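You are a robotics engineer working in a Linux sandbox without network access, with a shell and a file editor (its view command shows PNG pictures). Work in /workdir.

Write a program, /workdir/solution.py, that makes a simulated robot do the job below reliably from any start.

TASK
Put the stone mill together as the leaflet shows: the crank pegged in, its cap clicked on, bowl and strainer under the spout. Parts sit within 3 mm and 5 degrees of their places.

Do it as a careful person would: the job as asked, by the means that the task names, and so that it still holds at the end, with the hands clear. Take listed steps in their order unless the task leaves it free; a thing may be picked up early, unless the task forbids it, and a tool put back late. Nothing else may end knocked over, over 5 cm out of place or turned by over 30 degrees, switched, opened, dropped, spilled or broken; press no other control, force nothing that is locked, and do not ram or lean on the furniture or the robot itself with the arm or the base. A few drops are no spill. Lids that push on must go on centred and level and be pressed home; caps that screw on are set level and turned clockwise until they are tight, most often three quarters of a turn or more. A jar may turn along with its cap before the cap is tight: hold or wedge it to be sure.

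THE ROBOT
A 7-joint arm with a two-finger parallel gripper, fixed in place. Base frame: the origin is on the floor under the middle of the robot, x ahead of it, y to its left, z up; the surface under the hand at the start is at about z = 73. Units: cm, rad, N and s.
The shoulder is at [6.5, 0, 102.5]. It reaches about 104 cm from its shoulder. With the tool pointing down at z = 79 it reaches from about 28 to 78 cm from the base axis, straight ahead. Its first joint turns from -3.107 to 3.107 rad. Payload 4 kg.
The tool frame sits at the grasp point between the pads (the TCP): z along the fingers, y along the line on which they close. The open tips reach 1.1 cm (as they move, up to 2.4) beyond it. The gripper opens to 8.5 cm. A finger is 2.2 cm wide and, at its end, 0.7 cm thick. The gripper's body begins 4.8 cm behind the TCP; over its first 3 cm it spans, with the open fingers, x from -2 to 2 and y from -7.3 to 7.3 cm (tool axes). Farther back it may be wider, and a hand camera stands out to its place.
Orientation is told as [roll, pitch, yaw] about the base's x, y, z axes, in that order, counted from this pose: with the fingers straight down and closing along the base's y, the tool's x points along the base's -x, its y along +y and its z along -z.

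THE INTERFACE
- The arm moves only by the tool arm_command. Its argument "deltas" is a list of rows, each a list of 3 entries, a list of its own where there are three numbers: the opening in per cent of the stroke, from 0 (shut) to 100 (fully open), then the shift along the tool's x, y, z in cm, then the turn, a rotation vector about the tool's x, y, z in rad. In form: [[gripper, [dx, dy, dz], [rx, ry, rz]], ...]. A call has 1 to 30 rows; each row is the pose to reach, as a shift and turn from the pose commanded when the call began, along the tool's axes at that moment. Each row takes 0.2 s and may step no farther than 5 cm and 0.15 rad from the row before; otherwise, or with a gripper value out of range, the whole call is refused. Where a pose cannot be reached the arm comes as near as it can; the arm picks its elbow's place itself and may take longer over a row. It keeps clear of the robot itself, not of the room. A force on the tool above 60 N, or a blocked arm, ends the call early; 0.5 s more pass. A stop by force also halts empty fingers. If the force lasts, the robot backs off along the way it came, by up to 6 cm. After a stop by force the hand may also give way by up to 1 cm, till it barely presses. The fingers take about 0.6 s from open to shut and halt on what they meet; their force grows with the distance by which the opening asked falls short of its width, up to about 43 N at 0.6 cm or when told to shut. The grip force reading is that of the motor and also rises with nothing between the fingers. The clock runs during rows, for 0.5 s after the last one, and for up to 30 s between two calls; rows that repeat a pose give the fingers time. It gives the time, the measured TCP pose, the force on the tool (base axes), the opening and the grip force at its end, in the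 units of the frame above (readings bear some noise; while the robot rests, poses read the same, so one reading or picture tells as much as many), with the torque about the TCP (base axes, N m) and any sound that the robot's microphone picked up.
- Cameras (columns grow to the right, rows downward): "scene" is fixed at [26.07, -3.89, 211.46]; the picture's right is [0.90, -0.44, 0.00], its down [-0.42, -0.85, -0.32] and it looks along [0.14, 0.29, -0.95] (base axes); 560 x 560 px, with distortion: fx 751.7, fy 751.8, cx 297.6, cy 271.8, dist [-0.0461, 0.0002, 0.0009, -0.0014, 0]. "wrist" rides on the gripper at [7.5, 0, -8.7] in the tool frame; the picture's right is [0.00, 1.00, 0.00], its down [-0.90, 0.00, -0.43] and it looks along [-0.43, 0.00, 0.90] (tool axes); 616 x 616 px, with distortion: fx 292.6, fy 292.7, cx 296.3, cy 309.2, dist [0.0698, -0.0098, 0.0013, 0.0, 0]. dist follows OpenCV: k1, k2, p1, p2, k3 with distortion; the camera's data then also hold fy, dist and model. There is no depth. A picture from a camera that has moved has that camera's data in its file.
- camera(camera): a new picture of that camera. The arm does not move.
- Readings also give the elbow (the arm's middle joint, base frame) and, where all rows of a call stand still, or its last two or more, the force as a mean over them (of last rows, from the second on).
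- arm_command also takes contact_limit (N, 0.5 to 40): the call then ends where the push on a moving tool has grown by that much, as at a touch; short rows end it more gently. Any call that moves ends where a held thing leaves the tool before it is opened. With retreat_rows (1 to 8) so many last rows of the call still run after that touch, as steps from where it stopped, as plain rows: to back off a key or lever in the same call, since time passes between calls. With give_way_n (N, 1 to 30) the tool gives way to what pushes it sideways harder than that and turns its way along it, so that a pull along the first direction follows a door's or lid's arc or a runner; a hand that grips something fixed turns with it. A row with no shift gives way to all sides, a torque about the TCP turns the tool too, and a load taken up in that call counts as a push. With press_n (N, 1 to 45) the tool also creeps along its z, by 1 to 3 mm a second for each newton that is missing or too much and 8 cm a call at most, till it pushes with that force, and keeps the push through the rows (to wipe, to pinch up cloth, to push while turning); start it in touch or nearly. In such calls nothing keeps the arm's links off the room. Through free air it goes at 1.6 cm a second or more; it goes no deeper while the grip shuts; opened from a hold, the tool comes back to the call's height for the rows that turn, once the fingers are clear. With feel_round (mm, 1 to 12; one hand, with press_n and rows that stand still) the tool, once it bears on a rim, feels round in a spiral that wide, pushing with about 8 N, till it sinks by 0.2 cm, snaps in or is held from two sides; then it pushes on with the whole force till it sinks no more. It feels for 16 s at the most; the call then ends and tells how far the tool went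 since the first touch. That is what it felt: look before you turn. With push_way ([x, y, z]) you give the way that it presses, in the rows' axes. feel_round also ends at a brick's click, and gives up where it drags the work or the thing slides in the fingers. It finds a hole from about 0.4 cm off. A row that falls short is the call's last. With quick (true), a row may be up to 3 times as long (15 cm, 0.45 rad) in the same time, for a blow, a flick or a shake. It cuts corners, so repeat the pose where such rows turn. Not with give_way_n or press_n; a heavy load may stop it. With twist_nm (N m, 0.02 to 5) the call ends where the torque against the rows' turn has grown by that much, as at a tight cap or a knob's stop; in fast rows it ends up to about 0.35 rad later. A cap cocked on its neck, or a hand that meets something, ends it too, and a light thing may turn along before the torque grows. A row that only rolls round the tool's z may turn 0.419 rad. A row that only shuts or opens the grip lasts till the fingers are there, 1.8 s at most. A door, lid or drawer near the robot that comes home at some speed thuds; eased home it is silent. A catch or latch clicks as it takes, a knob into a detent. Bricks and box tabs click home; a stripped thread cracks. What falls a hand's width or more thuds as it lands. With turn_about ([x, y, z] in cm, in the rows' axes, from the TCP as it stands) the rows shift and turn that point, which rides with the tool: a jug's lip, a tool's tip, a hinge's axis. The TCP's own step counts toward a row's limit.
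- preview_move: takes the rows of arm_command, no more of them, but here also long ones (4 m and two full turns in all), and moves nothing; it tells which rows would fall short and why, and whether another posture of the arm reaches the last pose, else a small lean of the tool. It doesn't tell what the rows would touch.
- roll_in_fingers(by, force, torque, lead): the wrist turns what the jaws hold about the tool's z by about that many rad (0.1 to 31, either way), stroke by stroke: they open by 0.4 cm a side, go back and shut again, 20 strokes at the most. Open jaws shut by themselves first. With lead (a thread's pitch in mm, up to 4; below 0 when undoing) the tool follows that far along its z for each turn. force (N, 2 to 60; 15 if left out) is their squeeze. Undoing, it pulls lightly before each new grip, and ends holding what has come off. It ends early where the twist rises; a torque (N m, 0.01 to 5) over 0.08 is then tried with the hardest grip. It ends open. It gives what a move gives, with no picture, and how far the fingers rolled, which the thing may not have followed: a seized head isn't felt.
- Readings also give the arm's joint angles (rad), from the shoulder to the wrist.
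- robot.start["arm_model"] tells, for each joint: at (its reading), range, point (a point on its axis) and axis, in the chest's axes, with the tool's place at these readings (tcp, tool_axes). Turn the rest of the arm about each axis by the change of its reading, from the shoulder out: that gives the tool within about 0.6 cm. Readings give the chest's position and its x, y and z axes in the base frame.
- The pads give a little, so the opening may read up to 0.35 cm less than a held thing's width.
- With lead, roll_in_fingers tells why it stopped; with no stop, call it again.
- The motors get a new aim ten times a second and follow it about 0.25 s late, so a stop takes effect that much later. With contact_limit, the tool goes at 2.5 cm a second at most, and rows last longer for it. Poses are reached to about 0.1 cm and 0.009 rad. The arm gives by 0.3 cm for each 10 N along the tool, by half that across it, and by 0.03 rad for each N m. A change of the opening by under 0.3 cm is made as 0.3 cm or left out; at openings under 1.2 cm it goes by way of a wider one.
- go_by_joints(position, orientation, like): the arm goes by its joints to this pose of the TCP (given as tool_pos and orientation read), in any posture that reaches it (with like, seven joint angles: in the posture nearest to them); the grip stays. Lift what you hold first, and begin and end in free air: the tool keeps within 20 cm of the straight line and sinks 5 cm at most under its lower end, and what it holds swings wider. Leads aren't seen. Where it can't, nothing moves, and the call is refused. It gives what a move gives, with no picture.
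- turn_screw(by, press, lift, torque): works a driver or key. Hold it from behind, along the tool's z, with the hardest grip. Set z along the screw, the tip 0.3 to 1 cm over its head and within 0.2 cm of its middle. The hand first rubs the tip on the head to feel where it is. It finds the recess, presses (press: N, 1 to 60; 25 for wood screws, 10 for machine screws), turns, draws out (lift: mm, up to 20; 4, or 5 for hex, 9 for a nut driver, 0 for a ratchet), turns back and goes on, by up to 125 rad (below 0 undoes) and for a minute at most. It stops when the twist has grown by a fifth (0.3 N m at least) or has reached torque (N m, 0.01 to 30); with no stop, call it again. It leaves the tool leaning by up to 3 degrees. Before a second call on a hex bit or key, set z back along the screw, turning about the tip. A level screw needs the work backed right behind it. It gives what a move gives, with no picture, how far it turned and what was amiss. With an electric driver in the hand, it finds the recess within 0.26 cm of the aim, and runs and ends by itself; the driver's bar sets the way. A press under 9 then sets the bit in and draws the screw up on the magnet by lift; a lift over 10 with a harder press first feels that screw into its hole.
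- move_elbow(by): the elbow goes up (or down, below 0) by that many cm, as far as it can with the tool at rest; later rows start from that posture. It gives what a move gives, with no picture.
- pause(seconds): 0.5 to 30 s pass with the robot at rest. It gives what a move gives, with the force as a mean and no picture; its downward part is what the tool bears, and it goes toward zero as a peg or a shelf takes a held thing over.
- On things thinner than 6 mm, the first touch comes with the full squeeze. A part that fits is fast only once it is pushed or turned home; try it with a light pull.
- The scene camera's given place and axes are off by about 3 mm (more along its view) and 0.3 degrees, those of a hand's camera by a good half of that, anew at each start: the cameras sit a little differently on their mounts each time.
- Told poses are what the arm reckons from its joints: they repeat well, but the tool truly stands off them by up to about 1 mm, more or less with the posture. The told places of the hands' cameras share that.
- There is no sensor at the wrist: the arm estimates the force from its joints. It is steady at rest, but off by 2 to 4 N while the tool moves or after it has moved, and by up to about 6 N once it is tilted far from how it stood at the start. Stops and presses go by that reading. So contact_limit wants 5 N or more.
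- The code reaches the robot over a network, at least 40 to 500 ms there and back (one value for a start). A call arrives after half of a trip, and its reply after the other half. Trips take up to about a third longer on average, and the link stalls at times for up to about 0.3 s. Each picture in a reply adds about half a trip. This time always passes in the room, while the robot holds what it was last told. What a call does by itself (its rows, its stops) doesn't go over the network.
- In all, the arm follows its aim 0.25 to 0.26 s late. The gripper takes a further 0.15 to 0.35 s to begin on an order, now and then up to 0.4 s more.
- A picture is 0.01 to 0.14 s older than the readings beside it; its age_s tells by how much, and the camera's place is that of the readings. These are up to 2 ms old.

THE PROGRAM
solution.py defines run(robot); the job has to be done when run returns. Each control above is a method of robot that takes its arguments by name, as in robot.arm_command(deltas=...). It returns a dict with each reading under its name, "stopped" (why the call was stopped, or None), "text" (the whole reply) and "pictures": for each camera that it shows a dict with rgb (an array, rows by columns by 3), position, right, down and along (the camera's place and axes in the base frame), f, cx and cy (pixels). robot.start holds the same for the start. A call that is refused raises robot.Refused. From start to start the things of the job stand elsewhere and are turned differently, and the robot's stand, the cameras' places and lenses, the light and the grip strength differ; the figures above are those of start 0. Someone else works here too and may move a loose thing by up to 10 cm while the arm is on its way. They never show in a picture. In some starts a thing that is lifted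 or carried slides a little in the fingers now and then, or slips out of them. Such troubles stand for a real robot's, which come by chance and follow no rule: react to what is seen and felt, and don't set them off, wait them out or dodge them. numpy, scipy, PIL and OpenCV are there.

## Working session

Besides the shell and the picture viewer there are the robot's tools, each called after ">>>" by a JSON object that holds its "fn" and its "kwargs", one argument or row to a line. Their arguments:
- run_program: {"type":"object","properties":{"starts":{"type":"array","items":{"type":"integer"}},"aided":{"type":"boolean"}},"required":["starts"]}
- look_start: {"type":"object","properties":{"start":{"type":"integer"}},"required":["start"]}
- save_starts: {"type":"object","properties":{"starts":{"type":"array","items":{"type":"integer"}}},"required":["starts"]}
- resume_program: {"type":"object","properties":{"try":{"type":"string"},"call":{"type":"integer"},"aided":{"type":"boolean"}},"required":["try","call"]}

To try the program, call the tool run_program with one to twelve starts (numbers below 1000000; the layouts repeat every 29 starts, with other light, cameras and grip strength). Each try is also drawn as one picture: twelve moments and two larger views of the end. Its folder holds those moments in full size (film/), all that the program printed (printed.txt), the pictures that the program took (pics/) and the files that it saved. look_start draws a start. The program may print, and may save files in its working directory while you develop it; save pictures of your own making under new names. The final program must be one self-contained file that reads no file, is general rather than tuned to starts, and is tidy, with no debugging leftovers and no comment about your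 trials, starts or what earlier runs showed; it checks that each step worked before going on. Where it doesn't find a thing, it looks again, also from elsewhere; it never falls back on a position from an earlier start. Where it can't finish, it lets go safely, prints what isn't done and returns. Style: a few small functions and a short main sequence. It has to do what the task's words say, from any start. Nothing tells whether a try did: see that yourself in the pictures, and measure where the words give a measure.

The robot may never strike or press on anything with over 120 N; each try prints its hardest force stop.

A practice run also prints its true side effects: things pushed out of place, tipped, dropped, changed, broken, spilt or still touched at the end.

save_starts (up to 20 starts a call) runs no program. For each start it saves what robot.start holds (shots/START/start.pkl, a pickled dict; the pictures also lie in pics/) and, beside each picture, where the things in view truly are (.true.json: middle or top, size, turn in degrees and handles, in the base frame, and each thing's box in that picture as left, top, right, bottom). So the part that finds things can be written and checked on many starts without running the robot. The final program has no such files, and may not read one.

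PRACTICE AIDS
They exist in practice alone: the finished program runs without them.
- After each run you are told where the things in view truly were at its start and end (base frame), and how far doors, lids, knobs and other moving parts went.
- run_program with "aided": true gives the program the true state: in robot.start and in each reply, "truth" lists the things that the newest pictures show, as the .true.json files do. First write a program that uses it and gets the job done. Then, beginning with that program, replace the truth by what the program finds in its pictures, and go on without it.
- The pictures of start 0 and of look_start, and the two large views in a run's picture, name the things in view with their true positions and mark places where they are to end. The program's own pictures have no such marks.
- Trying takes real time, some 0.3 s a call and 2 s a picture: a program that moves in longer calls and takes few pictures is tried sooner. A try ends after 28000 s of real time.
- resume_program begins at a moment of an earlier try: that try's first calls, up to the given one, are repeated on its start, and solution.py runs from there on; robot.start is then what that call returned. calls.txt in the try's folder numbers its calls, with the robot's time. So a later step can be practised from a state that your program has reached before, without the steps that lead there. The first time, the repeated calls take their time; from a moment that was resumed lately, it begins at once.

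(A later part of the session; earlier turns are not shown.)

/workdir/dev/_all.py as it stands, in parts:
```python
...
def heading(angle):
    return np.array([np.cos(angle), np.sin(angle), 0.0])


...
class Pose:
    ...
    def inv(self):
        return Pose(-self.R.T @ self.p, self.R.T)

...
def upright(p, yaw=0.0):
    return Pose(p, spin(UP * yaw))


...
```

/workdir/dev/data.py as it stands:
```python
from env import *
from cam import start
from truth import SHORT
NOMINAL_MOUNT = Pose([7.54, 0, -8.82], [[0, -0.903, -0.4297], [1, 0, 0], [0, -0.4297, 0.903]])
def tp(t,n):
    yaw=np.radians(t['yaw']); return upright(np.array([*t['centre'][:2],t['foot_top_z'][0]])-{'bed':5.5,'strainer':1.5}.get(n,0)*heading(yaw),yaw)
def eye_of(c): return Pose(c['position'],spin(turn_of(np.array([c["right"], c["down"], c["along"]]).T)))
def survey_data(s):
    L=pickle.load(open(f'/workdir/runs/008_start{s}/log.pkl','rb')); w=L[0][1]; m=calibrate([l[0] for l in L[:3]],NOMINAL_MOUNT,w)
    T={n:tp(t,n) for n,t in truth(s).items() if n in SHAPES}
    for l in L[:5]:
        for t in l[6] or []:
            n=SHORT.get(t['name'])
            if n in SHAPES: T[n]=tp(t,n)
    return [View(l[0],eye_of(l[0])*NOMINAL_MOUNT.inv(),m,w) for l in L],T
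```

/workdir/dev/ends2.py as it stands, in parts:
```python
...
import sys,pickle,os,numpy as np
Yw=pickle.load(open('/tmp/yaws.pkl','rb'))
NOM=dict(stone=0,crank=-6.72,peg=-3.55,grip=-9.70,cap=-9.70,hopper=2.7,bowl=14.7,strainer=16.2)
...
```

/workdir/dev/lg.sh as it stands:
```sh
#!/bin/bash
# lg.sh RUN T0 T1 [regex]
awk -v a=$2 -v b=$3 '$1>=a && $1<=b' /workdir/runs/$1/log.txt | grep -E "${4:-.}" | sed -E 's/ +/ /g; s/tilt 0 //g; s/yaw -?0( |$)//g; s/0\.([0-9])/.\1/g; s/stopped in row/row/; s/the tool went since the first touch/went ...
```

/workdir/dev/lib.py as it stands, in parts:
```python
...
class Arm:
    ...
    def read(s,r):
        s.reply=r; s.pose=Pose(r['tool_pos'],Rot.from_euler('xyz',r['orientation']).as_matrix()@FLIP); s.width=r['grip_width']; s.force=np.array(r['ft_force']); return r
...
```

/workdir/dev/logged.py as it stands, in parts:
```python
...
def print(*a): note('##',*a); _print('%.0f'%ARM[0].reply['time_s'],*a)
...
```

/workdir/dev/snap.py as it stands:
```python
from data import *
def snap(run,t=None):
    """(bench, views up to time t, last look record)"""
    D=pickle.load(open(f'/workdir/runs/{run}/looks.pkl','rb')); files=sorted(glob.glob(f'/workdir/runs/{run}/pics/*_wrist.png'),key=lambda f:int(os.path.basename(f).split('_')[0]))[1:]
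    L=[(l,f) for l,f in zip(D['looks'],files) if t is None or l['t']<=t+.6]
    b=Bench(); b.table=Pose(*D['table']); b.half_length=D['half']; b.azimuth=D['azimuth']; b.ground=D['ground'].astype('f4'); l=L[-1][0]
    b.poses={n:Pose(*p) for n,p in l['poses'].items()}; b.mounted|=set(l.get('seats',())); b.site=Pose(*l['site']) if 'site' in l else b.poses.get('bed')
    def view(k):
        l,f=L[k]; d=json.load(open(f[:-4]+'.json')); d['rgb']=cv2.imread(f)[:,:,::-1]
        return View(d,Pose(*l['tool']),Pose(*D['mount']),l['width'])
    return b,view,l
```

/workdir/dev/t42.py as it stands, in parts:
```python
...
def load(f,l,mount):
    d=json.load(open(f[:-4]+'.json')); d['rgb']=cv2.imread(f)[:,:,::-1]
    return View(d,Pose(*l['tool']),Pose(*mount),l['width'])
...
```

```bash
cd /workdir && grep -A16 "plan bowl" runs/051_start180/log.txt | cut -c1-210; for r in runs/051_* runs/046_* runs/045_*; do echo "${r: -3} $(grep "in_place bowl" $r/log.txt | head -1 | cut -c18-100) || $(grep "held bowl" $r/log.txt | tail -1 | cut -c18-150)"; done; grep -n "bowl" src/f_plan.py
```

```text
  545 plan bowl 0.87 lean 13 w 0.40 target None shift None q [ 0.5   0.85 -0.14  0.76  0.11  1.53  0.08]
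  558   hover bowl (80.75 14.65 73.00 yaw -53.0 tilt 0.3) 0.90 moved 0.15 err [-0.04  0.04 -0.  ] tilt 0
  566   took bowl w 0.53 short 0.05
  575   held bowl s1.00 slid [0.05 0.1  0.02] [-0.4 -0.2 -0. ] misfit [2.5  4.06 0.01] err [-0.02 -0.09 -0.04] tilt 0
  575     mill bed s0.79 err [-0.01 -0.04 -0.08] tilt 0 yaw -0 | bed s0.77 err [-0.01 -0.04 -0.07] tilt 0 yaw -0
  578   held bowl s1.00 slid [ 0.01  0.01 -0.03] [-0.2 -0.  -0. ] misfit [1.05 2.49 0.  ] err [ 0.   -0.04  0.01] tilt 0
  578     mill bed s0.68 err [-0.07  0.09 -0.14] tilt 0 yaw -0
  584     ! ['stopped in row 9: contact'] F [ 0.7 -0.8 -1.3] z 79.4 w 0.53
  584   held bowl s0.99 slid [ 0.01  0.01 -0.02] [-0.1 -0.  -0. ] misfit [0.17 0.04 0.  ] err [ 0.08 -0.02  0.07] tilt 1
  584   pushed bowl True left 0.14 F [ 0.7 -0.8 -1.3]
  590   in_place bowl 0.86 misfit [0.02 0.1  0.01] err [-0.   -0.07  0.03] tilt 0 bed s0.53 err [-0.06  0.03 -0.03] tilt 0 yaw -0
  590 plan strainer 3.79 lean 0 w 1.60 target None shift None q [ 0.13  0.9  -0.21  1.16  0.    0.92 -0.03]
  601   hover strainer (56.24 1.22 72.98 yaw 7.4 tilt 0.3) 0.92 moved 0.17 err [0.02 0.01 0.05] tilt 0 yaw 0
  609   took strainer w 1.60 short -0.03
  631 detect bed (57.54 34.67 73.01 yaw -44.2 tilt 0.1) 0.84 err [-0.1   0.03 -0.  ] tilt 0 yaw -0
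  641   held strainer s0.28 slid [0. 0. 0.] [0. 0. 0.] misfit [4.22 4.09 0.01] err [ 0.09 -0.03 -0.  ] tilt 0 yaw -1
  641     mill bed s0.17 err [-0.06  0.03 -0.03] tilt 0 yaw -0 | bed s0.83 err [-0.1   0.03  0.  ] tilt 0 yaw -0 | bowl s0.83 err [-0.12 -0.03  0.02] tilt 0 | bed s0.16 err [-0.1   0.03  0.  ] tilt 0 yaw -0 | b
173 bowl 0.85 misfit [0.04 0.1  0.01] err [ 0.03 -0.07  0.06] tilt 0 bed s0.55 err [-0. ||  s0.92 slid [-0.01 -0.01  0.01] [-0.  -0.2 -0. ] misfit [-0.07  0.05  0.  ] err [-0.03  0.02 -0.06] tilt 0
174 bowl 0.83 misfit [-0.06  0.09  0.  ] err [0.04 0.01 0.06] tilt 0 bed s0.74 err [ 0. ||  s1.00 slid [-0.   -0.01 -0.08] [ 0.3 -0.2  0. ] misfit [0.1  0.02 0.01] err [0.13 0.04 0.1 ] tilt 1
175 bowl 0.82 misfit [0.01 0.08 0.01] err [ 0.03 -0.05  0.04] tilt 0 bed s0.73 err [-0. ||  s1.00 slid [-0.01 -0.01 -0.04] [ 0.4 -0.2  0. ] misfit [0.02 0.01 0.  ] err [-0.01 -0.02 -0.06] tilt 0
176 bowl 0.85 misfit [0.   0.09 0.01] err [ 0.01 -0.   -0.01] tilt 0 bed s0.50 err [ 0. ||  s0.74 slid [-0.   -0.01 -0.04] [ 0.2 -0.2  0. ] misfit [0.02 0.03 0.  ] err [-0.02  0.04 -0.07] tilt 0
177 bowl 0.84 misfit [0.01 0.04 0.01] err [ 0.05  0.09 -0.03] tilt 0 bed s0.69 err [ 0. ||  s1.00 slid [-0.01 -0.01 -0.02] [ 0.1 -0.1 -0. ] misfit [0.07 0.03 0.  ] err [ 0.01  0.09 -0.03] tilt 0
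178 bowl 0.87 misfit [-0.03  0.1   0.  ] err [0.14 0.12 0.11] tilt 0 bed s0.49 err [0.1 ||  s0.95 slid [-0.   -0.01 -0.1 ] [ 0.6 -0.5  0. ] misfit [0.   0.1  0.01] err [0.08 0.14 0.04] tilt 0
179 bowl 0.88 misfit [-0.09  0.07  0.01] err [-0.02 -0.03  0.01] tilt 0 bed s0.48 err [ ||  s0.91 slid [-0.   -0.   -0.02] [ 0.2 -0.1 -0. ] misfit [-0.13  0.07  0.01] err [-0.04  0.05 -0.08] tilt 0
180 bowl 0.86 misfit [0.02 0.1  0.01] err [-0.   -0.07  0.03] tilt 0 bed s0.53 err [-0. ||  s0.99 slid [ 0.01  0.01 -0.02] [-0.1 -0.  -0. ] misfit [0.17 0.04 0.  ] err [ 0.08 -0.02  0.07] tilt 1
181 bowl 0.93 misfit [-0.02  0.02  0.  ] err [ 0.05  0.   -0.  ] tilt 0 bed s0.70 err [ ||  s0.95 slid [ 0.03  0.02 -0.04] [0.2 0.5 0. ] misfit [-0.07  0.02  0.01] err [ 0.03  0.05 -0.12] tilt 0
182 bowl 0.87 misfit [0.05 0.06 0.01] err [ 0.    0.   -0.03] tilt 0 bed s0.69 err [-0. ||  s0.98 slid [ 0.02  0.01 -0.02] [0.  0.3 0. ] misfit [0.04 0.03 0.01] err [-0.01 -0.01 -0.09] tilt 0
192 bowl 0.87 misfit [0.12 0.1  0.02] err [0.1  0.03 0.06] tilt 0 bed s0.72 err [ 0.04  ||  s1.00 slid [ 0.01  0.01 -0.03] [-0.2  0.   0. ] misfit [0.1  0.08 0.  ] err [ 0.06  0.06 -0.01] tilt 1
196 bowl 0.94 misfit [0.  0.1 0. ] err [-0.09  0.02 -0.02] tilt 0 bed s0.38 err [-0.07  ||  s1.00 slid [ 0.   -0.   -0.03] [ 0.1 -0.   0. ] misfit [0.06 0.02 0.01] err [-0.1  -0.01 -0.06] tilt 0
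146 bowl 0.86 misfit [0.04 0.03 0.01] err [-0.03  0.06  0.05] tilt 0 bed s0.73 err [ 0. ||  s1.00 slid [ 0.01  0.   -0.03] [0.1 0.  0. ] misfit [0.04 0.09 0.  ] err [ 0.05  0.09 -0.  ] tilt 0
150 bowl 0.87 misfit [0.04 0.14 0.01] err [0.06 0.06 0.12] tilt 0 bed s0.55 err [0.03 0 ||  s1.00 slid [-0.01 -0.01 -0.05] [-0.2 -0.9  0. ] misfit [0.   0.06 0.01] err [0.01 0.03 0.11] tilt 0
151 bowl 0.89 misfit [0.01 0.07 0.  ] err [-0.02  0.03  0.06] tilt 0 bed s0.56 err [-0. ||  s0.91 slid [ 0.03  0.04 -0.1 ] [-0.1 -0.1  0. ] misfit [0.01 0.08 0.  ] err [ 0.07 -0.01  0.04] tilt 0
152 bowl 0.84 misfit [0.01 0.11 0.01] err [0.07 0.03 0.07] tilt 0 bed s0.58 err [-0.03  ||  s1.00 slid [-0.02 -0.01 -0.04] [ 0.1 -0.6  0. ] misfit [0.08 0.04 0.01] err [-0.    0.09 -0.01] tilt 0
153 bowl 0.91 misfit [-0.03  0.07  0.  ] err [-0.05 -0.08 -0.03] tilt 0 bed s0.60 err [ ||  s0.99 slid [ 0.04  0.02 -0.02] [-0.1  0.5  0. ] misfit [0.06 0.13 0.01] err [-0.03 -0.05 -0.05] tilt 0
154 bowl 0.78 misfit [0.02 0.02 0.01] err [-0.04 -0.04  0.01] tilt 0 bed s0.68 err [-0. ||  s1.00 slid [-0.   -0.   -0.02] [-0.1 -0.2  0. ] misfit [0.1  0.05 0.  ] err [-0.02  0.   -0.02] tilt 0
155 bowl 0.83 misfit [-0.01  0.09  0.01] err [-0.02 -0.07  0.04] tilt 0 bed s0.57 err [ ||  s0.92 slid [ 0.06  0.03 -0.08] [0.1 0.7 0. ] misfit [0.01 0.12 0.01] err [ 0.01 -0.05 -0.02] tilt 0
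156 bowl 0.00 misfit [0.31 0.2  0.03] err [-23.9   13.23   1.82] tilt 0 bed s0.71 err [ ||  s1.00 slid [ 0.04  0.02 -0.05] [-0.2  0.3  0.1] misfit [0.07 0.11 0.  ] err [ 0.02 -0.03  0.05] tilt 1
157 bowl 0.84 misfit [-0.03  0.03  0.  ] err [0.02 0.05 0.04] tilt 0 bed s0.45 err [0.0 ||  s1.00 slid [ 0.01  0.01 -0.01] [-0.1  0.2 -0. ] misfit [0.1  0.05 0.01] err [0.07 0.06 0.07] tilt 0
158 bowl 0.86 misfit [-0.05  0.1   0.01] err [-0.04 -0.08 -0.02] tilt 0 bed s0.62 err [ ||  s0.95 slid [ 0.   -0.02 -0.05] [ 0.3 -0.3  0. ] misfit [-0.03  0.04  0.  ] err [-0.1  -0.01 -0.08] tilt 1
159 bowl 0.85 misfit [-0.01  0.01  0.  ] err [-0.01  0.06 -0.03] tilt 0 bed s0.74 err [ ||  s0.94 slid [-0.02 -0.02  0.01] [ 0.  -0.3 -0. ] misfit [0.01 0.02 0.01] err [-0.04  0.08 -0.09] tilt 0
160 bowl 0.85 misfit [0.01 0.17 0.01] err [0.04 0.02 0.03] tilt 0 bed s0.60 err [-0.08  ||  s0.98 slid [-0.   -0.01 -0.04] [ 0.  -0.3  0. ] misfit [0.   0.05 0.01] err [-0.06  0.07 -0.08] tilt 0
135 bowl 0.83 misfit [0.01 0.06 0.01] err [ 0.09 -0.1  -0.  ] tilt 0 bed s0.56 err [ 0. ||  s0.99 slid [ 0.01  0.01 -0.02] [-0.2 -0.1 -0. ] misfit [0.1  0.02 0.  ] err [ 0.09 -0.08  0.02] tilt 0
136 bowl 0.87 misfit [0.08 0.08 0.01] err [ 0.12 -0.05  0.13] tilt 0 bed s0.69 err [-0. ||  s1.00 slid [-0.02  0.01 -0.07] [-0.1  1.  -0. ] misfit [0.19 0.06 0.02] err [ 0.16 -0.08  0.14] tilt 1
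140 bowl 0.76 misfit [0.1  0.1  0.02] err [-0.01  0.13  0.12] tilt 0 bed s0.54 err [0.0 ||  s0.69 slid [ 0.01 -0.02 -0.03] [ 0.3  0.1 -0. ] misfit [-0.02  0.07  0.01] err [ 0.02  0.03 -0.01] tilt 1
141 bowl 0.90 misfit [0.02 0.06 0.01] err [ 0.12 -0.05  0.02] tilt 0 bed s0.65 err [ 0. ||  s0.97 slid [ 0.    0.01 -0.01] [-0.3 -0.   0. ] misfit [-0.04  0.03  0.  ] err [ 0.1  -0.03 -0.04] tilt 0
142 bowl 0.84 misfit [-0.09  0.05  0.01] err [-0.08  0.15 -0.08] tilt 0 bed s0.48 err [ ||  s1.00 slid [-0.05 -0.03  0.02] [ 0.1 -0.8 -0. ] misfit [0.   0.06 0.01] err [-0.15  0.12 -0.01] tilt 0
143 bowl 0.94 misfit [-0.    0.04  0.  ] err [0.09 0.01 0.05] tilt 0 bed s0.76 err [0.0 ||  s1.00 slid [ 0.01  0.01 -0.03] [-0.   0.3 -0. ] misfit [0.1  0.13 0.01] err [0.16 0.02 0.07] tilt 0
144 bowl 0.79 misfit [-0.03  0.07  0.01] err [0.01 0.   0.  ] tilt 0 bed s0.50 err [ 0. ||  s0.85 slid [ 0.   -0.01 -0.  ] [ 0. -0. -0.] misfit [-0.06  0.04  0.01] err [ 0.07  0.01 -0.03] tilt 0
145 bowl 0.87 misfit [-0.02  0.05  0.  ] err [ 0.04  0.04 -0.02] tilt 0 bed s0.54 err [ ||  s1.00 slid [-0.01 -0.01 -0.04] [ 0.2 -0.4  0. ] misfit [0.   0.02 0.01] err [-0.05  0.07 -0.09] tilt 0
146 bowl 0.87 misfit [0.   0.08 0.  ] err [0.05 0.04 0.04] tilt 0 bed s0.45 err [-0.    ||  s1.00 slid [ 0.01  0.   -0.07] [ 0.4 -0.   0. ] misfit [0.01 0.07 0.01] err [ 0.01  0.08 -0.05] tilt 0
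147 bowl 0.97 misfit [0.02 0.08 0.01] err [-0.02 -0.08 -0.04] tilt 0 bed s0.52 err [ 0. ||  s1.00 slid [ 0.    0.   -0.01] [-0.2 -0.  -0. ] misfit [0.15 0.02 0.  ] err [-0.05 -0.08 -0.01] tilt 0
148 bowl 0.90 misfit [-0.07  0.12  0.  ] err [ 0.12 -0.13 -0.05] tilt 0 bed s0.66 err [ ||  s1.00 slid [-0.02 -0.02 -0.01] [ 0.3 -0.3 -0. ] misfit [0.   0.06 0.01] err [ 0.01 -0.09 -0.1 ] tilt 0
149 bowl 0.87 misfit [0.04 0.12 0.01] err [ 0.11 -0.03  0.08] tilt 0 bed s0.70 err [ 0. ||  s0.91 slid [ 0.01  0.01 -0.07] [-0.1  0.1  0. ] misfit [0.04 0.03 0.  ] err [0.05 0.   0.07] tilt 1
31:    if part.name == "bowl":
```

```bash
cd /workdir && sed -n 1,87p src/f_plan.py; sed -n 108,135p src/f_plan.py
```

```text
# ---------------------------------------------------------------- planning grasps and ways

LEANS = np.radians([0, 10, -10, 20, -20, 30, -30])
BOWL_SLOPE = 0.16
CLEARANCE = 2.5
DRAGGING = 2.0

# pose: the part's, turned to suit. grasp: the tool in the part's frame. width: between the fingers.
# The part is mounted, unless there is a target to set it down at or a shift to slide it by.
Plan = namedtuple("Plan", "cost pose grasp width target shift", defaults=[None] * 5)
NO_PLAN = Plan(np.inf)


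def cheapest(plans):
    return min(plans, key=lambda plan: plan.cost, default=NO_PLAN)


def pinch(point, yaw, lean, width):
    """The tool pose that has the ends of the pads at this point."""
    return hand(point, yaw, lean) * Pose(UP * (0.5 - tip_reach(width)))


def mounting_grasps(part):
    """Ways to hold a part so that it can go into its place."""
    def at(x, y, yaw, lean):
        return pinch([x, y, part.tips + 0.5 + 0.61 * abs(np.sin(lean))], yaw, lean, part.width)

    if part.name == "stone":
        x = (5 - part.width / 2) * (1 if part is STONE_BY_RIM else -1)
        return [at(x, 0, side * np.pi / 2, 0) for side in (-1, 1)]
    if part.name == "bowl":
        return [at(0, 4 * side, 0, lean).turned(-side * BOWL_SLOPE * X, np.array([0, 4 * side, 3.2]))
                for side in (-1, 1) for lean in LEANS]
    x = {"crank": -2.2, "strainer": 6.0}.get(part.name, 0)
    return [at(x, 0, yaw, lean) for yaw in (0, np.pi)[:1 + (part.name not in ROUND)] for lean in LEANS]


def turning_grasps(part):
    """Ways to hold a part by its waist from any side, or else by its ends, each with the width between the fingers."""
    waist, length = UP * part.waist, corners(part.name)[:, 2].max()
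    grasps = [(pinch(waist, yaw, lean, part.width), part.width) for yaw in (0, np.pi) for lean in around(48)]
    if length < 7 and part.name != "hopper":
        grasps += [(Pose(UP * length / 2, spin(X * np.pi / 2)) * pinch([x, 0, 0], yaw, lean, length), length)
                   for x in (0, 0.5, -0.5, 0.9, -0.9) for yaw in (0, np.pi)
                   for lean in around(1 if part.name in ROUND else 48)]
    return grasps


def opening_for(width):
    return width and min(OPEN, max(width + 1.6, 2.4))


def effort(bench, relief, tool, width, rise):
    """How awkward it is to have the tool here on a part this wide; endless if it cannot be."""
    joints = tool.R[2, 2] < -0.35 and abs(tool.R[2, 1]) < 0.3 and posture(tool + UP * rise) and posture(tool)
    if not joints:
        return np.inf
    pads, links, rest = map(tool, gripper_points(round(opening_for(width), 1)))
    pads = np.vstack([pads, tool(gripper_points(round(width, 1))[0])])
    if (max(relief.sunk(pads, 0.25) + 0.05, relief.sunk(links, 0.25) + 0.3, relief.sunk(rest, 0.75) + 0.5) > 0
            or bench.fouls_wall(rest) or bench.fouls_wall(rest + UP * 10)):
        return np.inf
    crowding = sum(np.clip(relief.sunk(points, margin) + room, 0, 1)
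                   for points, margin, room in ((pads, 0.75, 0.1), (links, 0.75, 1), (links, 2.0, 0), (rest, 2.0, 2)))
    span, wrist_radius = span_to(tool + UP * rise), np.hypot(*(tool(-HAND * UP) - SHOULDER)[:2])
    strain = 0.1 * joints[6] ** 2 + 0.3 * joints[4] ** 2 + 0.3 * max(0, span - 70) + 0.3 * max(0, 26 - wrist_radius)
    return crowding + strain + 1.5 * (np.pi - tool.tilt)


def overload(tool):
    """The cost of holding the stone with the tool here. Far out, the shoulder cannot bear it."""
    return 0.4 * max(0, to_polar(tool)[0] - 64) ** 2


def best_stone_place(bench, relief, part, grasp):
    """The stone may go on turned, to spare shoulder and wrist. It is then turned home, with a new grasp if need be."""
    plans = []
    for sense in (1, -1):
        blocked = False
        for angle in around(24)[:13]:
            pose = bench.place_of(part) * upright([0, 0, 0], sense * angle)
            blocked |= effort(bench, relief, pose * grasp, part.width, 0) == np.inf
            cost = effort(bench, relief, pose * grasp, part.width, part.depth + 1) + overload(pose * grasp)
            plans.append(Plan(cost + angle + (angle > 0) + 4 * blocked, pose))
    return cheapest(plans)




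def plan_mounting(bench, relief, part):
    """The grasp that serves best both where the part lies and where it goes."""
    best, poses = NO_PLAN, equivalents(part.name, bench.poses[part.name], flips=True)
    for grasp in mounting_grasps(part):
        taking = cheapest(Plan(effort(bench, relief, pose * grasp, part.width, 1), pose, grasp, part.width)
                          for pose in poses)
        if taking.cost < best.cost:
            blind = grasp.R[0, 0] * {"crank": -1, "strainer": 1}.get(part.name, 0) > 0
            cost = taking.cost + 3 * blind + best_place(bench, relief, part, grasp).cost
            best = cheapest([best, taking._replace(cost=cost)])
    return best


def ways_to_lift(bench, relief, part, pose):
    """The easiest form of each turning grasp, drawn up where the pads would meet the table."""
    plans, poses = [], equivalents(part.name, pose, flips=True)
    for grasp, width in turning_grasps(part):
        options = []
        for each in poses:
            tool = each * grasp
            if tool.R[2, 2] < -0.35 and abs(tool.R[2, 1]) < 0.3:
                pads = tool(gripper_points(round(width, 1))[0])
                lift = max(0, relief.sunk(pads, 0.25) + 0.12)
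                if pads[:, 2].min() + lift < each(UP * part.waist)[2] - 0.25:
                    tool += UP * lift
                    options.append(Plan(effort(bench, relief, tool, width, 3), each, each.inv() * tool, width))
```

```bash
cd /workdir && cat > dev/t62.py <<'E'
from snap import *
Yw=pickle.load(open('/tmp/yaws.pkl','rb'))
for run in sys.argv[1:]:
    s=int(run.split('start')[1]); L=pickle.load(open(f'/workdir/runs/{run}/looks.pkl','rb'))['looks']
    ks=[k for k,l in enumerate(L) if 'hopper' in l['seats']]
    out=[];last=None
    for k in ks:
        l=L[k];T=l['true']
        y=np.radians(T['bed']['yaw']+np.clip(Yw.get((s%29,T['bed']['yaw']),[0,0])[0]+0.08,-.5,.5)); tb=upright(np.array([*T['bed']['centre'][:2],0])-5.5*heading(y),y).inv()
        b=tb(T['bowl']['centre'])-[14.7,0,76.65]; st=tb(T['strainer']['centre'])-[16.2,0,78.2]
        if np.linalg.norm(b)>.8: continue
        now='b%+.2f%+.2f'%tuple(b[:2])+(' s%+.2f%+.2f%+.1f'%tuple(st) if np.linalg.norm(st)<6 else '')
        out.append(('H' if l['held'] else 'o')+('' if now==last else ' '+now.replace('0.','.')+' ')); last=now
    print(s,''.join(out))
E
python dev/t62.py $(ls runs | grep -E "^(051|046|045)_"); sed -n '/plan strainer/,$p' runs/051_start180/log.txt | cut -c1-230
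```

```text
135 H b-.08+.04 oooooooooooH b-.08+.04 s+3.94+.08+4.2 HH b-.08+.04 s+2.46+.04+2.6 H b-.00+.11 s+.05+.08+.1 o b-.08+.04 s-.02+.01+.0 ooo
136 H b-.22-.06 o b-.15+.01 ooH b-.15+.01 s+3.94+.09+4.2 HH b-.15+.01 s+2.31-.13+2.6 H b-.15+.01 s-.09+.01+.1 o b-.15+.01 s-.09+.01+.0 ooo
140 H b-.07+.03 o b-.16-.03 ooH b-.16-.03 s+4.09-.05+4.0 H b-.16-.03 HHH b-.16-.03 s+3.89+.06+3.7 HH b-.16-.03 s+2.25+.13+2.4 H b-.16-.03 s+2.17+.08+2.6 H b-.16-.03 s-.21-.00+.1 o b-.16-.03 s-.21-.00+.0 ooo
141 H b-.13+.07 oooH b-.13+.07 s+3.97+.11+4.1 HH b-.13+.07 s+2.48+.07+2.6 H b-.07+.14 s-.08+.18+.1 o b-.13+.07 s-.08+.18+.0 ooo
142 H b+.06+.06 oooH b+.06+.06 s+3.87+.13+4.0 HH b+.06+.06 s+2.59-.01+2.6 H b+.06+.06 s+.12+.06+.1 o b+.06+.06 s+.05-.01+.0 ooo
143 H b-.08+.01 oooH b-.08+.01 s+4.08+.03+4.2 H b-.08+.01 s+4.08+.03+4.1 H b-.08+.01 s+2.39+.07+2.6 H b-.08+.01 s-.09+.05+.1 o b-.08+.01 s-.09+.05-.0 ooo
144 H b+.07-.08 o b+.15-.02 ooH b-.19+.11 HH b-.19+.11 s+1.33+.48+1.9 H b-.19+.11 s+2.34+.08+2.6 H b-.19+.11 s-.24+.13+.0 o b-.19+.11 s-.19+.05+.0 ooo
145 H b+.02-.00 oooH b+.02-.00 s+4.05-.01+4.0 HH b+.02-.00 s+2.49+.01+2.7 H b+.02-.00 s+.07+.11+.1 o b+.02-.00 s+.01+.04+.0 ooo
146 H b-.08+.03 oooH b-.08+.03 s+3.98+.03+4.1 HH b-.08+.03 s+2.48+.05+2.6 H b-.02+.11 s+.04+.17+.1 o b-.02+.11 s-.02+.09+.0 ooo
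147 H b-.10+.10 oooH b-.10+.10 s+3.80+.06+3.9 HH b-.10+.10 s+2.40+.05+2.6 H b-.10+.10 s-.10+.02+.1 o b-.20+.10 s-.10+.02+.0 ooo
148 H b-.01+.13 oooH b-.01+.13 s+4.15+.12+4.1 HH b-.01+.13 s+2.52+.19+2.7 H b+.06+.20 s+.12+.19+.1 o b+.06+.20 s+.05+.27+.0 ooo
149 H b-.08-.01 o b-.15-.08 ooH b-.15-.08 s+3.94-.03+4.1 HH b-.15-.08 s+2.39-.07+2.6 H b-.08-.01 s+.05-.05+.1 o b-.15-.08 s-.09-.05+.0 ooo
146 H b+.00-.03 oooH b+.00-.03 s+3.98+.03+4.1 HH b+.00-.03 s+2.58-.15+2.6 H b+.00-.03 s+.00-.05+.1 o b+.00-.03 s+.00-.05+.0 ooo
150 H b-.08+.08 oooH b-.08+.08 s+3.95-.02+4.2 HH b-.08+.08 s+2.39+.07+2.6 H b-.08+.08 s-.09+.06+.1 o b-.08+.08 s-.09+.06+.0 ooo
151 H b-.15-.00 o b-.08+.07 ooH b-.08+.07 s+4.01+.05+3.9 H b-.08+.07 HHH b-.08+.07 s+3.94-.02+3.3 HH b-.08+.07 s+2.24+.15+2.6 H b-.15-.00 s-.16+.04+.1 o b-.15-.00 s-.16+.04+.0 ooo
152 H b-.03-.00 oooH b-.03-.00 s+3.97+.04+4.1 HH b-.03-.00 s+2.58-.05+2.6 H b+.01+.09 s+.08+.09+.1 o b+.01+.09 s+.03-.00+.0 ooo
153 H b+.00+.10 oooH b+.00+.10 s+4.10+.10+4.1 HH b+.00+.10 s+2.60-.00+2.6 H b+.00+.10 s+.00+.10+.1 o b+.00+.10 s+.00+.10+.0 ooo
154 H b-.14+.01 oooH b-.14+.01 s+3.80+.05+3.7 HH b-.14+.01 s+2.39-.05+2.6 H b-.14+.01 s-.02+.03+.1 o b-.14+.01 s-.02+.03+.0 ooo
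155 H b-.10+.03 oooH b-.10+.03 s+3.89+.01+4.1 HH b-.10+.03 s+2.54-.07+2.7 H b-.02-.03 s+.04+.00+.1 o b-.10+.03 s-.03+.07+.0 ooo
156 H b-.05+.13 oooH b-.05+.13 s+3.97+.06+4.1 HH b-.05+.13 s+2.45-.02+2.7 H b-.05+.13 s-.11+.16+.1 o b-.05+.13 s-.11+.16+.0 ooo
157 H b+.00+.04 oooooooooooH b+.00+.04 s+3.88-.04+4.0 H b+.00+.04 HHH b+.00+.04 s+3.95-.12+4.3 H b+.00+.04 s+3.88-.04+4.3 H b+.00+.04 s+2.46+.02+2.6 H b+.00+.04 s-.01+.05+.2 o b+.00+.04 s-.01+.05+.0 ooo
158 H b+.01+.04 oooH b+.01+.04 s+4.04-.02+4.1 HH b+.01+.04 s+2.55-.05+2.7 H b+.08-.03 s+.14+.07+.1 o b+.01+.04 s+.07-.00+.0 ooo
159 H b+.00+.05 oooH b+.00+.05 s+3.96+.18+4.2 H b+.00+.05 s+3.95+.04+4.2 H b+.00+.05 s+2.46+.03+2.7 H b+.00+.05 s-.01+.06+.1 o b+.00+.05 s-.01+.06+.0 ooo
160 H b+.05+.01 oooH b+.05+.01 s+4.09+.04+4.2 HH b+.05+.01 s+2.53+.01+2.6 H b+.05+.01 s-.03+.02+.1 o b+.05+.01 s-.03+.02-.0 ooo
173 H b+.01+.01 oooH b+.01+.01 s+4.11-.04+4.2 HH b+.01+.01 s+2.53-.03+2.6 H b+.01+.01 s+.09-.00+.1 o b+.01+.01 s+.03+.08+.0 ooo
174 H b-.05-.08 oooH b-.05-.08 s+3.99-.08+4.1 HH b-.05-.08 s+2.44-.20+2.6 H b-.05-.08 s-.06-.04+.1 o b-.05-.08 s-.06-.04+.0 ooo
175 H b-.08+.03 oooH b-.08+.03 s+3.84+.01+4.1 HH b-.08+.03 s+2.42-.03+2.6 H b-.08+.03 s-.08+.01+.1 o b-.08+.03 s-.08+.01+.0 ooo
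176 H b-.10+.10 oooH b-.10+.10 s+3.90+.06+4.1 HH b-.10+.10 s+2.30+.05+2.6 H b-.00+.10 s-.00+.12+.1 o b-.00+.10 s-.00+.12+.0 ooo
177 H b-.08+.06 oooH b-.08+.06 s+3.94+.05+4.2 HH b-.08+.06 s+2.38+.05+2.7 H b-.08+.06 s+.05+.12+.1 o b-.08+.06 s-.09+.12+.0 ooo
178 H b+.13+.06 oooH b+.13+.06 s+4.15+.18+4.1 HH b+.13+.06 s+2.52+.08+2.7 H b+.13+.06 s+.19+.10+.1 o b+.06+.13 s+.19+.10+.0 ooo
179 H b-.08+.08 oooH b-.08+.08 s+4.08+.12+4.0 HH b-.08+.08 s+2.53+.07+2.6 H b-.08+.08 s-.02+.13+.1 o b-.08+.08 s-.02+.13+.0 ooo
180 H b-.22-.07 o b-.22+.07 ooH b-.22+.07 s+3.80-.02+4.1 H b-.22+.07 HHH b-.22+.07 s+3.73-.09+4.2 HH b-.22+.07 s+2.17-.06+2.6 H b-.29-.00 s-.38-.02+.1 o b-.29-.00 s-.31-.10+.0 ooo
181 H b+.06-.05 oooH b+.06-.05 s+4.15-.05+4.1 H b+.06-.05 s+4.06-.00+4.1 H b+.06-.05 s+2.54-.14+2.6 H b+.06-.05 s+2.49-.00+2.7 H b+.06-.05 s+.17+.04+.1 o b+.06-.05 s+.12-.05+.0 ooo
182 H b-.10-.00 oooH b-.10-.00 s+3.90-.00+4.1 HH b-.10-.00 s+2.40-.00+2.6 H b-.10-.00 s-.10-.00+.1 o b-.10-.00 s-.10-.00+.0 ooo
192 H b-.05-.01 oooH b-.05-.01 s+3.83+.10+4.2 HH b-.05-.01 s+2.42-.03+2.7 H b-.05-.01 s-.05+.06+.0 o b-.13+.04 s-.05+.06+.0 ooo
196 H b-.07+.17 oooH b-.07+.17 s+3.74+.05+4.1 HH b-.07+.17 s+2.46+.10+2.6 H b-.07+.17 s-.01+.12+.1 o b-.07+.17 s-.01+.12-.0 ooo
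  590 plan strainer 3.79 lean 0 w 1.60 target None shift None q [ 0.13  0.9  -0.21  1.16  0.    0.92 -0.03]
  601   hover strainer (56.24 1.22 72.98 yaw 7.4 tilt 0.3) 0.92 moved 0.17 err [0.02 0.01 0.05] tilt 0 yaw 0
  609   took strainer w 1.60 short -0.03
  631 detect bed (57.54 34.67 73.01 yaw -44.2 tilt 0.1) 0.84 err [-0.1   0.03 -0.  ] tilt 0 yaw -0
  641   held strainer s0.28 slid [0. 0. 0.] [0. 0. 0.] misfit [4.22 4.09 0.01] err [ 0.09 -0.03 -0.  ] tilt 0 yaw -1
  641     mill bed s0.17 err [-0.06  0.03 -0.03] tilt 0 yaw -0 | bed s0.83 err [-0.1   0.03  0.  ] tilt 0 yaw -0 | bowl s0.83 err [-0.12 -0.03  0.02] tilt 0 | bed s0.16 err [-0.1   0.03  0.  ] tilt 0 yaw -0 | bed s0.19 err [-0.1  
  646   held strainer s0.37 slid [-0.   -0.   -0.03] [-0.  -0.3  0. ] misfit [2.62 2.48 0.01] err [ 0.02 -0.02  0.  ] tilt 1 yaw -0
  646     mill bed s0.21 err [-0.1   0.03  0.  ] tilt 0 yaw -0 | bowl s0.00 err [-0.12 -0.03  0.02] tilt 0
  655   held strainer s0.56 slid [-0.01 -0.    0.02] [0.  0.1 0. ] misfit [0.11 0.04 0.01] err [ 0.03 -0.07 -0.02] tilt 0 yaw -0
  655   pushed strainer True left 0.05 F [ 1.5 -0.7  2.4]
  663   in_place strainer 0.90 misfit [0.1  0.11 0.  ] err [0.04 0.   0.08] tilt 0 yaw -0 bed s0.58 err [ 0. -0. -0.] tilt 0 yaw -0 | bowl s0.08 err [ 0.07 -0.06  0.01] tilt 0
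  678   in_place strainer 0.89 misfit [-0.06  0.07  0.01] err [-0.05  0.01 -0.07] tilt 0 yaw -0 bed s0.88 err [-0.11  0.02 -0.01] tilt 0 yaw -0 | bowl s0.04 err [-0.04 -0.05  0.01] tilt 0
  678   in_place hopper 0.97 misfit [-0.1   0.04  0.01] err [-0.05 -0.04 -0.1 ] tilt 0 bed s0.89 err [-0.1   0.02 -0.01] tilt 0 yaw -0 | stone s0.80 err [ 0.01 -0.02  0.  ] tilt 0 yaw -0
  678   in_place peg 0.99 misfit [-0.02  0.03  0.  ] err [-0.05  0.04  0.02] tilt 0 bed s0.88 err [-0.11  0.02 -0.01] tilt 0 yaw -0 | stone s0.81 err [ 0.02 -0.02  0.  ] tilt 0 yaw -0
  678   reviewed; to do [] set()
  678 ## The mill is put together.
  678 cpu 111.25
```

```bash
cd /workdir && W=170 dev/lg.sh 051_start175 85 215 | head -50; echo; W=170 dev/lg.sh 051_start173 55 130 | head -30
```

```text
 86 in_place bush .87 misfit [-.1 .02 0. ] err [-.06 -.06 -.11] bed s.82 err [-.02 -0. -.01] yaw -1
 86 plan pin 1.77 lean 0 w 1.00 target None shift None q [ .92 .96 -.02 .73 .02 1.45 .11]
 95 ! ['out of reach, approached as far as the arm can: row 1'] F [.5 .5 .5] z 88.6 w 8.51
 95 elbow [ 1.09 .71 -.43 1.44 .32 1.06 1.12] [ 1.19 .68 -.25 1.44 .18 1.04 1.22] [0. .01 .01]
 98 stock: lost [('hopper', 'err [ .52 -.49 -.16] tilt 25')]
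 98 ## pin: these have been moved: hopper
 116 detect hopper (13.98 53.29 73.06 yaw .2 tilt 5.9) .79 err [ .37 -.45 -.15] tilt 25
 116 stock: lost [('pin', 'err [ .07 -.06 -.03] tilt 0')]
 132 detect pin (18.26 51.45 73.37 yaw -45.0 tilt .1) .74 err [ .06 -.05 -.03] tilt 0
 132 in_place pin .00 misfit [0. 0. 0.] err [27.47 .55 9.94] bed s.80 err [-.02 -.04 -.07] yaw -1 | bush s.74 err [-.02 -.05 -.06] tilt 0
 145 in_place bush .77 misfit [-.05 .07 0. ] err [-.03 -.03 -.09] bed s.91 err [-.03 -.03 -.04] yaw -1
 145 reviewed; to do ['pin', 'stone', 'crank'] set()
 145 plan pin 1.61 lean 0 w 1.00 target None shift None q [ 1.09 .26 .16 1.84 -.09 .6 .08]
 157 stock: lost [('hopper', 'err [ .37 -.45 -.15] tilt 25')]
 157 ## pin: these have been moved: hopper
 175 detect hopper (12.89 53.76 73.34 yaw -11.0 tilt 23.4) .85 err [-.11 -.27 -.05] tilt 25
 175 stock: lost [('pin', 'err [ .06 -.05 -.03] tilt 0')]
 192 detect pin (18.26 51.45 73.37 yaw -45.0 tilt .1) .75 err [ .07 -.05 -.03] tilt 0
 192 in_place pin .00 misfit [0. 0. 0.] err [27.47 .55 9.95] bed s.81 err [-.02 -.05 -.06] yaw -1 | bush s.71 err [-.03 -.05 -.05] tilt 0
 206 in_place bush .79 misfit [-.04 .06 0. ] err [-.03 -.03 -.06] bed s.92 err [-.02 -.02 -.03] yaw -1
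 206 reviewed; to do ['pin', 'stone', 'crank'] set()
 206 plan pin .65 lean 0 w 1.00 target None shift None q [ 1.13 .26 .2 1.84 -.1 .6 .08]

 59 hover bush (31.83 45.11 72.93 yaw 62.4 tilt .5) .87 moved .07 err [ .03 .02 -.07] tilt 0
 67 took bush w 1.94 short -.00
 71 ! ['heard: thud', 'row 8: the held thing left the tool'] F [1.3 0. .4] z 9.8 w .00
 71 ## bush: it slipped out of the fingers
 85 detect bush (36.88 44.06 72.98 yaw .0 tilt .2) .90 err [-.02 -.05 -.02] tilt 0
 85 in_place bush .01 misfit [.46 .02 0. ] err [11.79 -6.76 1.84] bed s.85 err [-.07 -.07 -.03] yaw -1
 85 plan bush .62 lean 10 w 2.00 target None shift None q [ .85 .05 -.19 2.12 .01 .53 .01]
 103 hover bush (36.98 44.01 72.95 yaw 12.7 tilt .3) .88 moved .12 err [ .08 -.08 -.05] tilt 0
 111 took bush w 1.98 short -.04
 120 held bush s.99 slid [ .03 -0. -.02] [ 0. -.2 -0. ] misfit [3.4 .07 .01] err [-.04 -.07 .02] tilt 0
 120 mill bed s.84 err [ 0. -.03 .01] | bed s.84 err [ 0. -.03 .01] 
 122 held bush s.98 slid [ .02 -.01 -.02] [ 0. .3 -0. ] misfit [1.9 .03 .01] err [-.04 -.02 .01] tilt 0
 122 mill bed s.78 err [-.02 -.01 -.01] 
 129 ! ['row 16: contact'] F [ .9 -.4 .5] z 87.4 w 1.98
 129 held bush s.95 slid [-.01 0. -0. ] [ 0. -.3 -0. ] misfit [.09 .09 .01] err [-.01 .02 -.02] tilt 0
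 129 pushed bush True left .08 F [ .9 -.4 .5]
```

View /workdir/runs/051_start173/film.png

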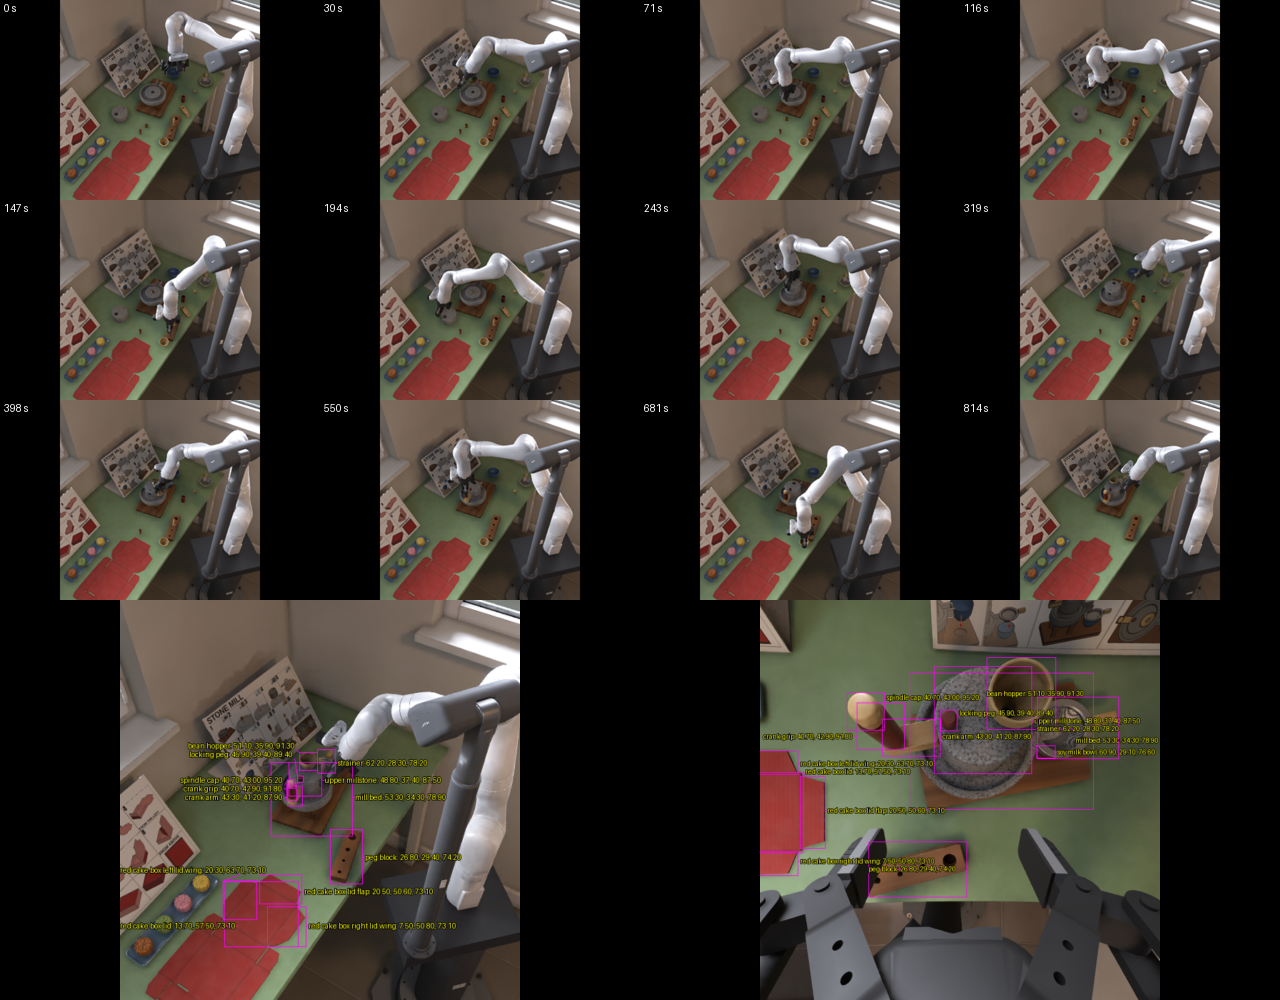

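```bash
cd /workdir && cat src/*.py > solution.py && python -m py_compile solution.py && cp solution.py /tmp/solution_052.py && wc -l solution.py && awk 'length>120' solution.py | wc -l && python - <<'E'
import ast,re,collections
s=open('/workdir/solution.py').read(); t=ast.parse(s)
names=[]
for n in ast.walk(t):
    if isinstance(n,(ast.FunctionDef,ast.ClassDef)): names.append(n.name)
    if isinstance(n,(ast.Import,ast.ImportFrom)): names+= [(a.asname or a.name) for a in n.names]
for n in t.body:
    if isinstance(n,ast.Assign): names+=[x.id for x in ast.walk(n.targets[0]) if isinstance(x,ast.Name)]
print('unused:',[n for n in set(names) if len(re.findall(r'\b%s\b'%n,s))<2 and not n.startswith('__')])
print(re.findall(r'.*(?:truth|open\(|pickle|\btrial|start \d|earlier run|debug).*',s))
E
head -24 solution.py; sed -n '/^def stone_error/,/^def click_cap/p;/^def centre_stone/,/^MOST/p' solution.py
```

```text
1834 solution.py
0
unused: []
[]
"""Puts the stone mill together in the order of its leaflet. Units: cm, rad, N."""
import re
from collections import Counter, defaultdict, namedtuple
from contextlib import suppress
from functools import cached_property, lru_cache
from itertools import product

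import cv2
import numpy as np
from scipy import ndimage
from scipy.spatial import KDTree
from scipy.spatial.transform import Rotation

X, Y, UP = np.eye(3)
TABLE = 73.0


# ---------------------------------------------------------------- geometry

def unit(v):
    return v / (np.linalg.norm(v, axis=-1, keepdims=True) + 1e-12)


def spin(vector):
def stone_error(bench):
    """The shift along the bed's x and y, and the turn, that would bring the stone into its place."""
    pose, place = bench.poses["stone"], bench.place_of(PART["stone"])
    return np.r_[((place.p - pose.p) @ place.R)[:2], wrap(place.yaw - pose.yaw)]


def steer_stone(arm, bench, trim=0):
    """Shifts and turns the held stone on its pin into its place, and on by the trim.

    It is swayed to and fro meanwhile, ever less, so that friction does not hold it back. The first round does
    not shift it, as the arm is then still strained.
    """
    sway = np.linspace(0.04, 0, 17) * np.sin(np.linspace(0, 4 * np.pi, 17))
    for number in range(4):
        bench.move("stone", arm.pose * arm.held)
        measure_mill(bench, [arm.look()], "stone")
        pose, (x, y, angle) = bench.poses["stone"], stone_error(bench) + trim
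        arm.held = arm.pose.inv() * pose
        angle, shift = free_turn(bench, arm.pose, arm.width, angle), bench.poses["bed"].R @ [x, y, 0] * (number > 0)
        if number and abs(angle) < 0.007 and np.hypot(x, y) < 0.07:
            return
        turns = np.r_[np.linspace(0, angle, int(abs(angle) / 0.07) + 2), angle + sway]
        arm.follow([arm.pose.turned(UP * turn, pose.p) + shift for turn in turns])


def click_cap(arm):
def centre_stone(arm, bench):
    """Work on the crank shifts and turns the stone within its play. This brings stone and cap back into line.

    The stone yields a little as it is let go. The trim allows for that, and for what each try leaves over.
    """
    trim = 0.06 * X
    for number, limit in enumerate((0.15, 0.17, 0.19, 0.22, 0.25)):
        with suppress(Trouble):
            measure_mill(bench, look_from(arm, bench, places_round(bench.poses["bed"](-3 * X))), "cap")
            stone, crank, cap = (bench.poses["bed"].inv() * bench.poses[name] for name in ("stone", "crank", "cap"))
            if max(np.linalg.norm(off[:2]) for off in (stone.p, cap.p + CRANK_REACH * X)) < limit:
                return
            if number:
                trim = trim + 0.6 * stone_error(bench).clip([-0.15, -0.15, -0.03], [0.15, 0.15, 0.03])
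            travel(arm, bench, over(make_plan(bench, STONE_BY_RIM), "stone", 2.5))
            measure_mill(bench, [arm.look()], "stone")
            bench.move("crank", bench.poses["bed"] * crank)
            take(arm, bench, STONE_BY_RIM, make_plan(bench, STONE_BY_RIM))
            steer_stone(arm, bench, trim)
        release(arm, bench, STONE_BY_RIM)


# ---------------------------------------------------------------- the job

MOST_STEPS = 20
```

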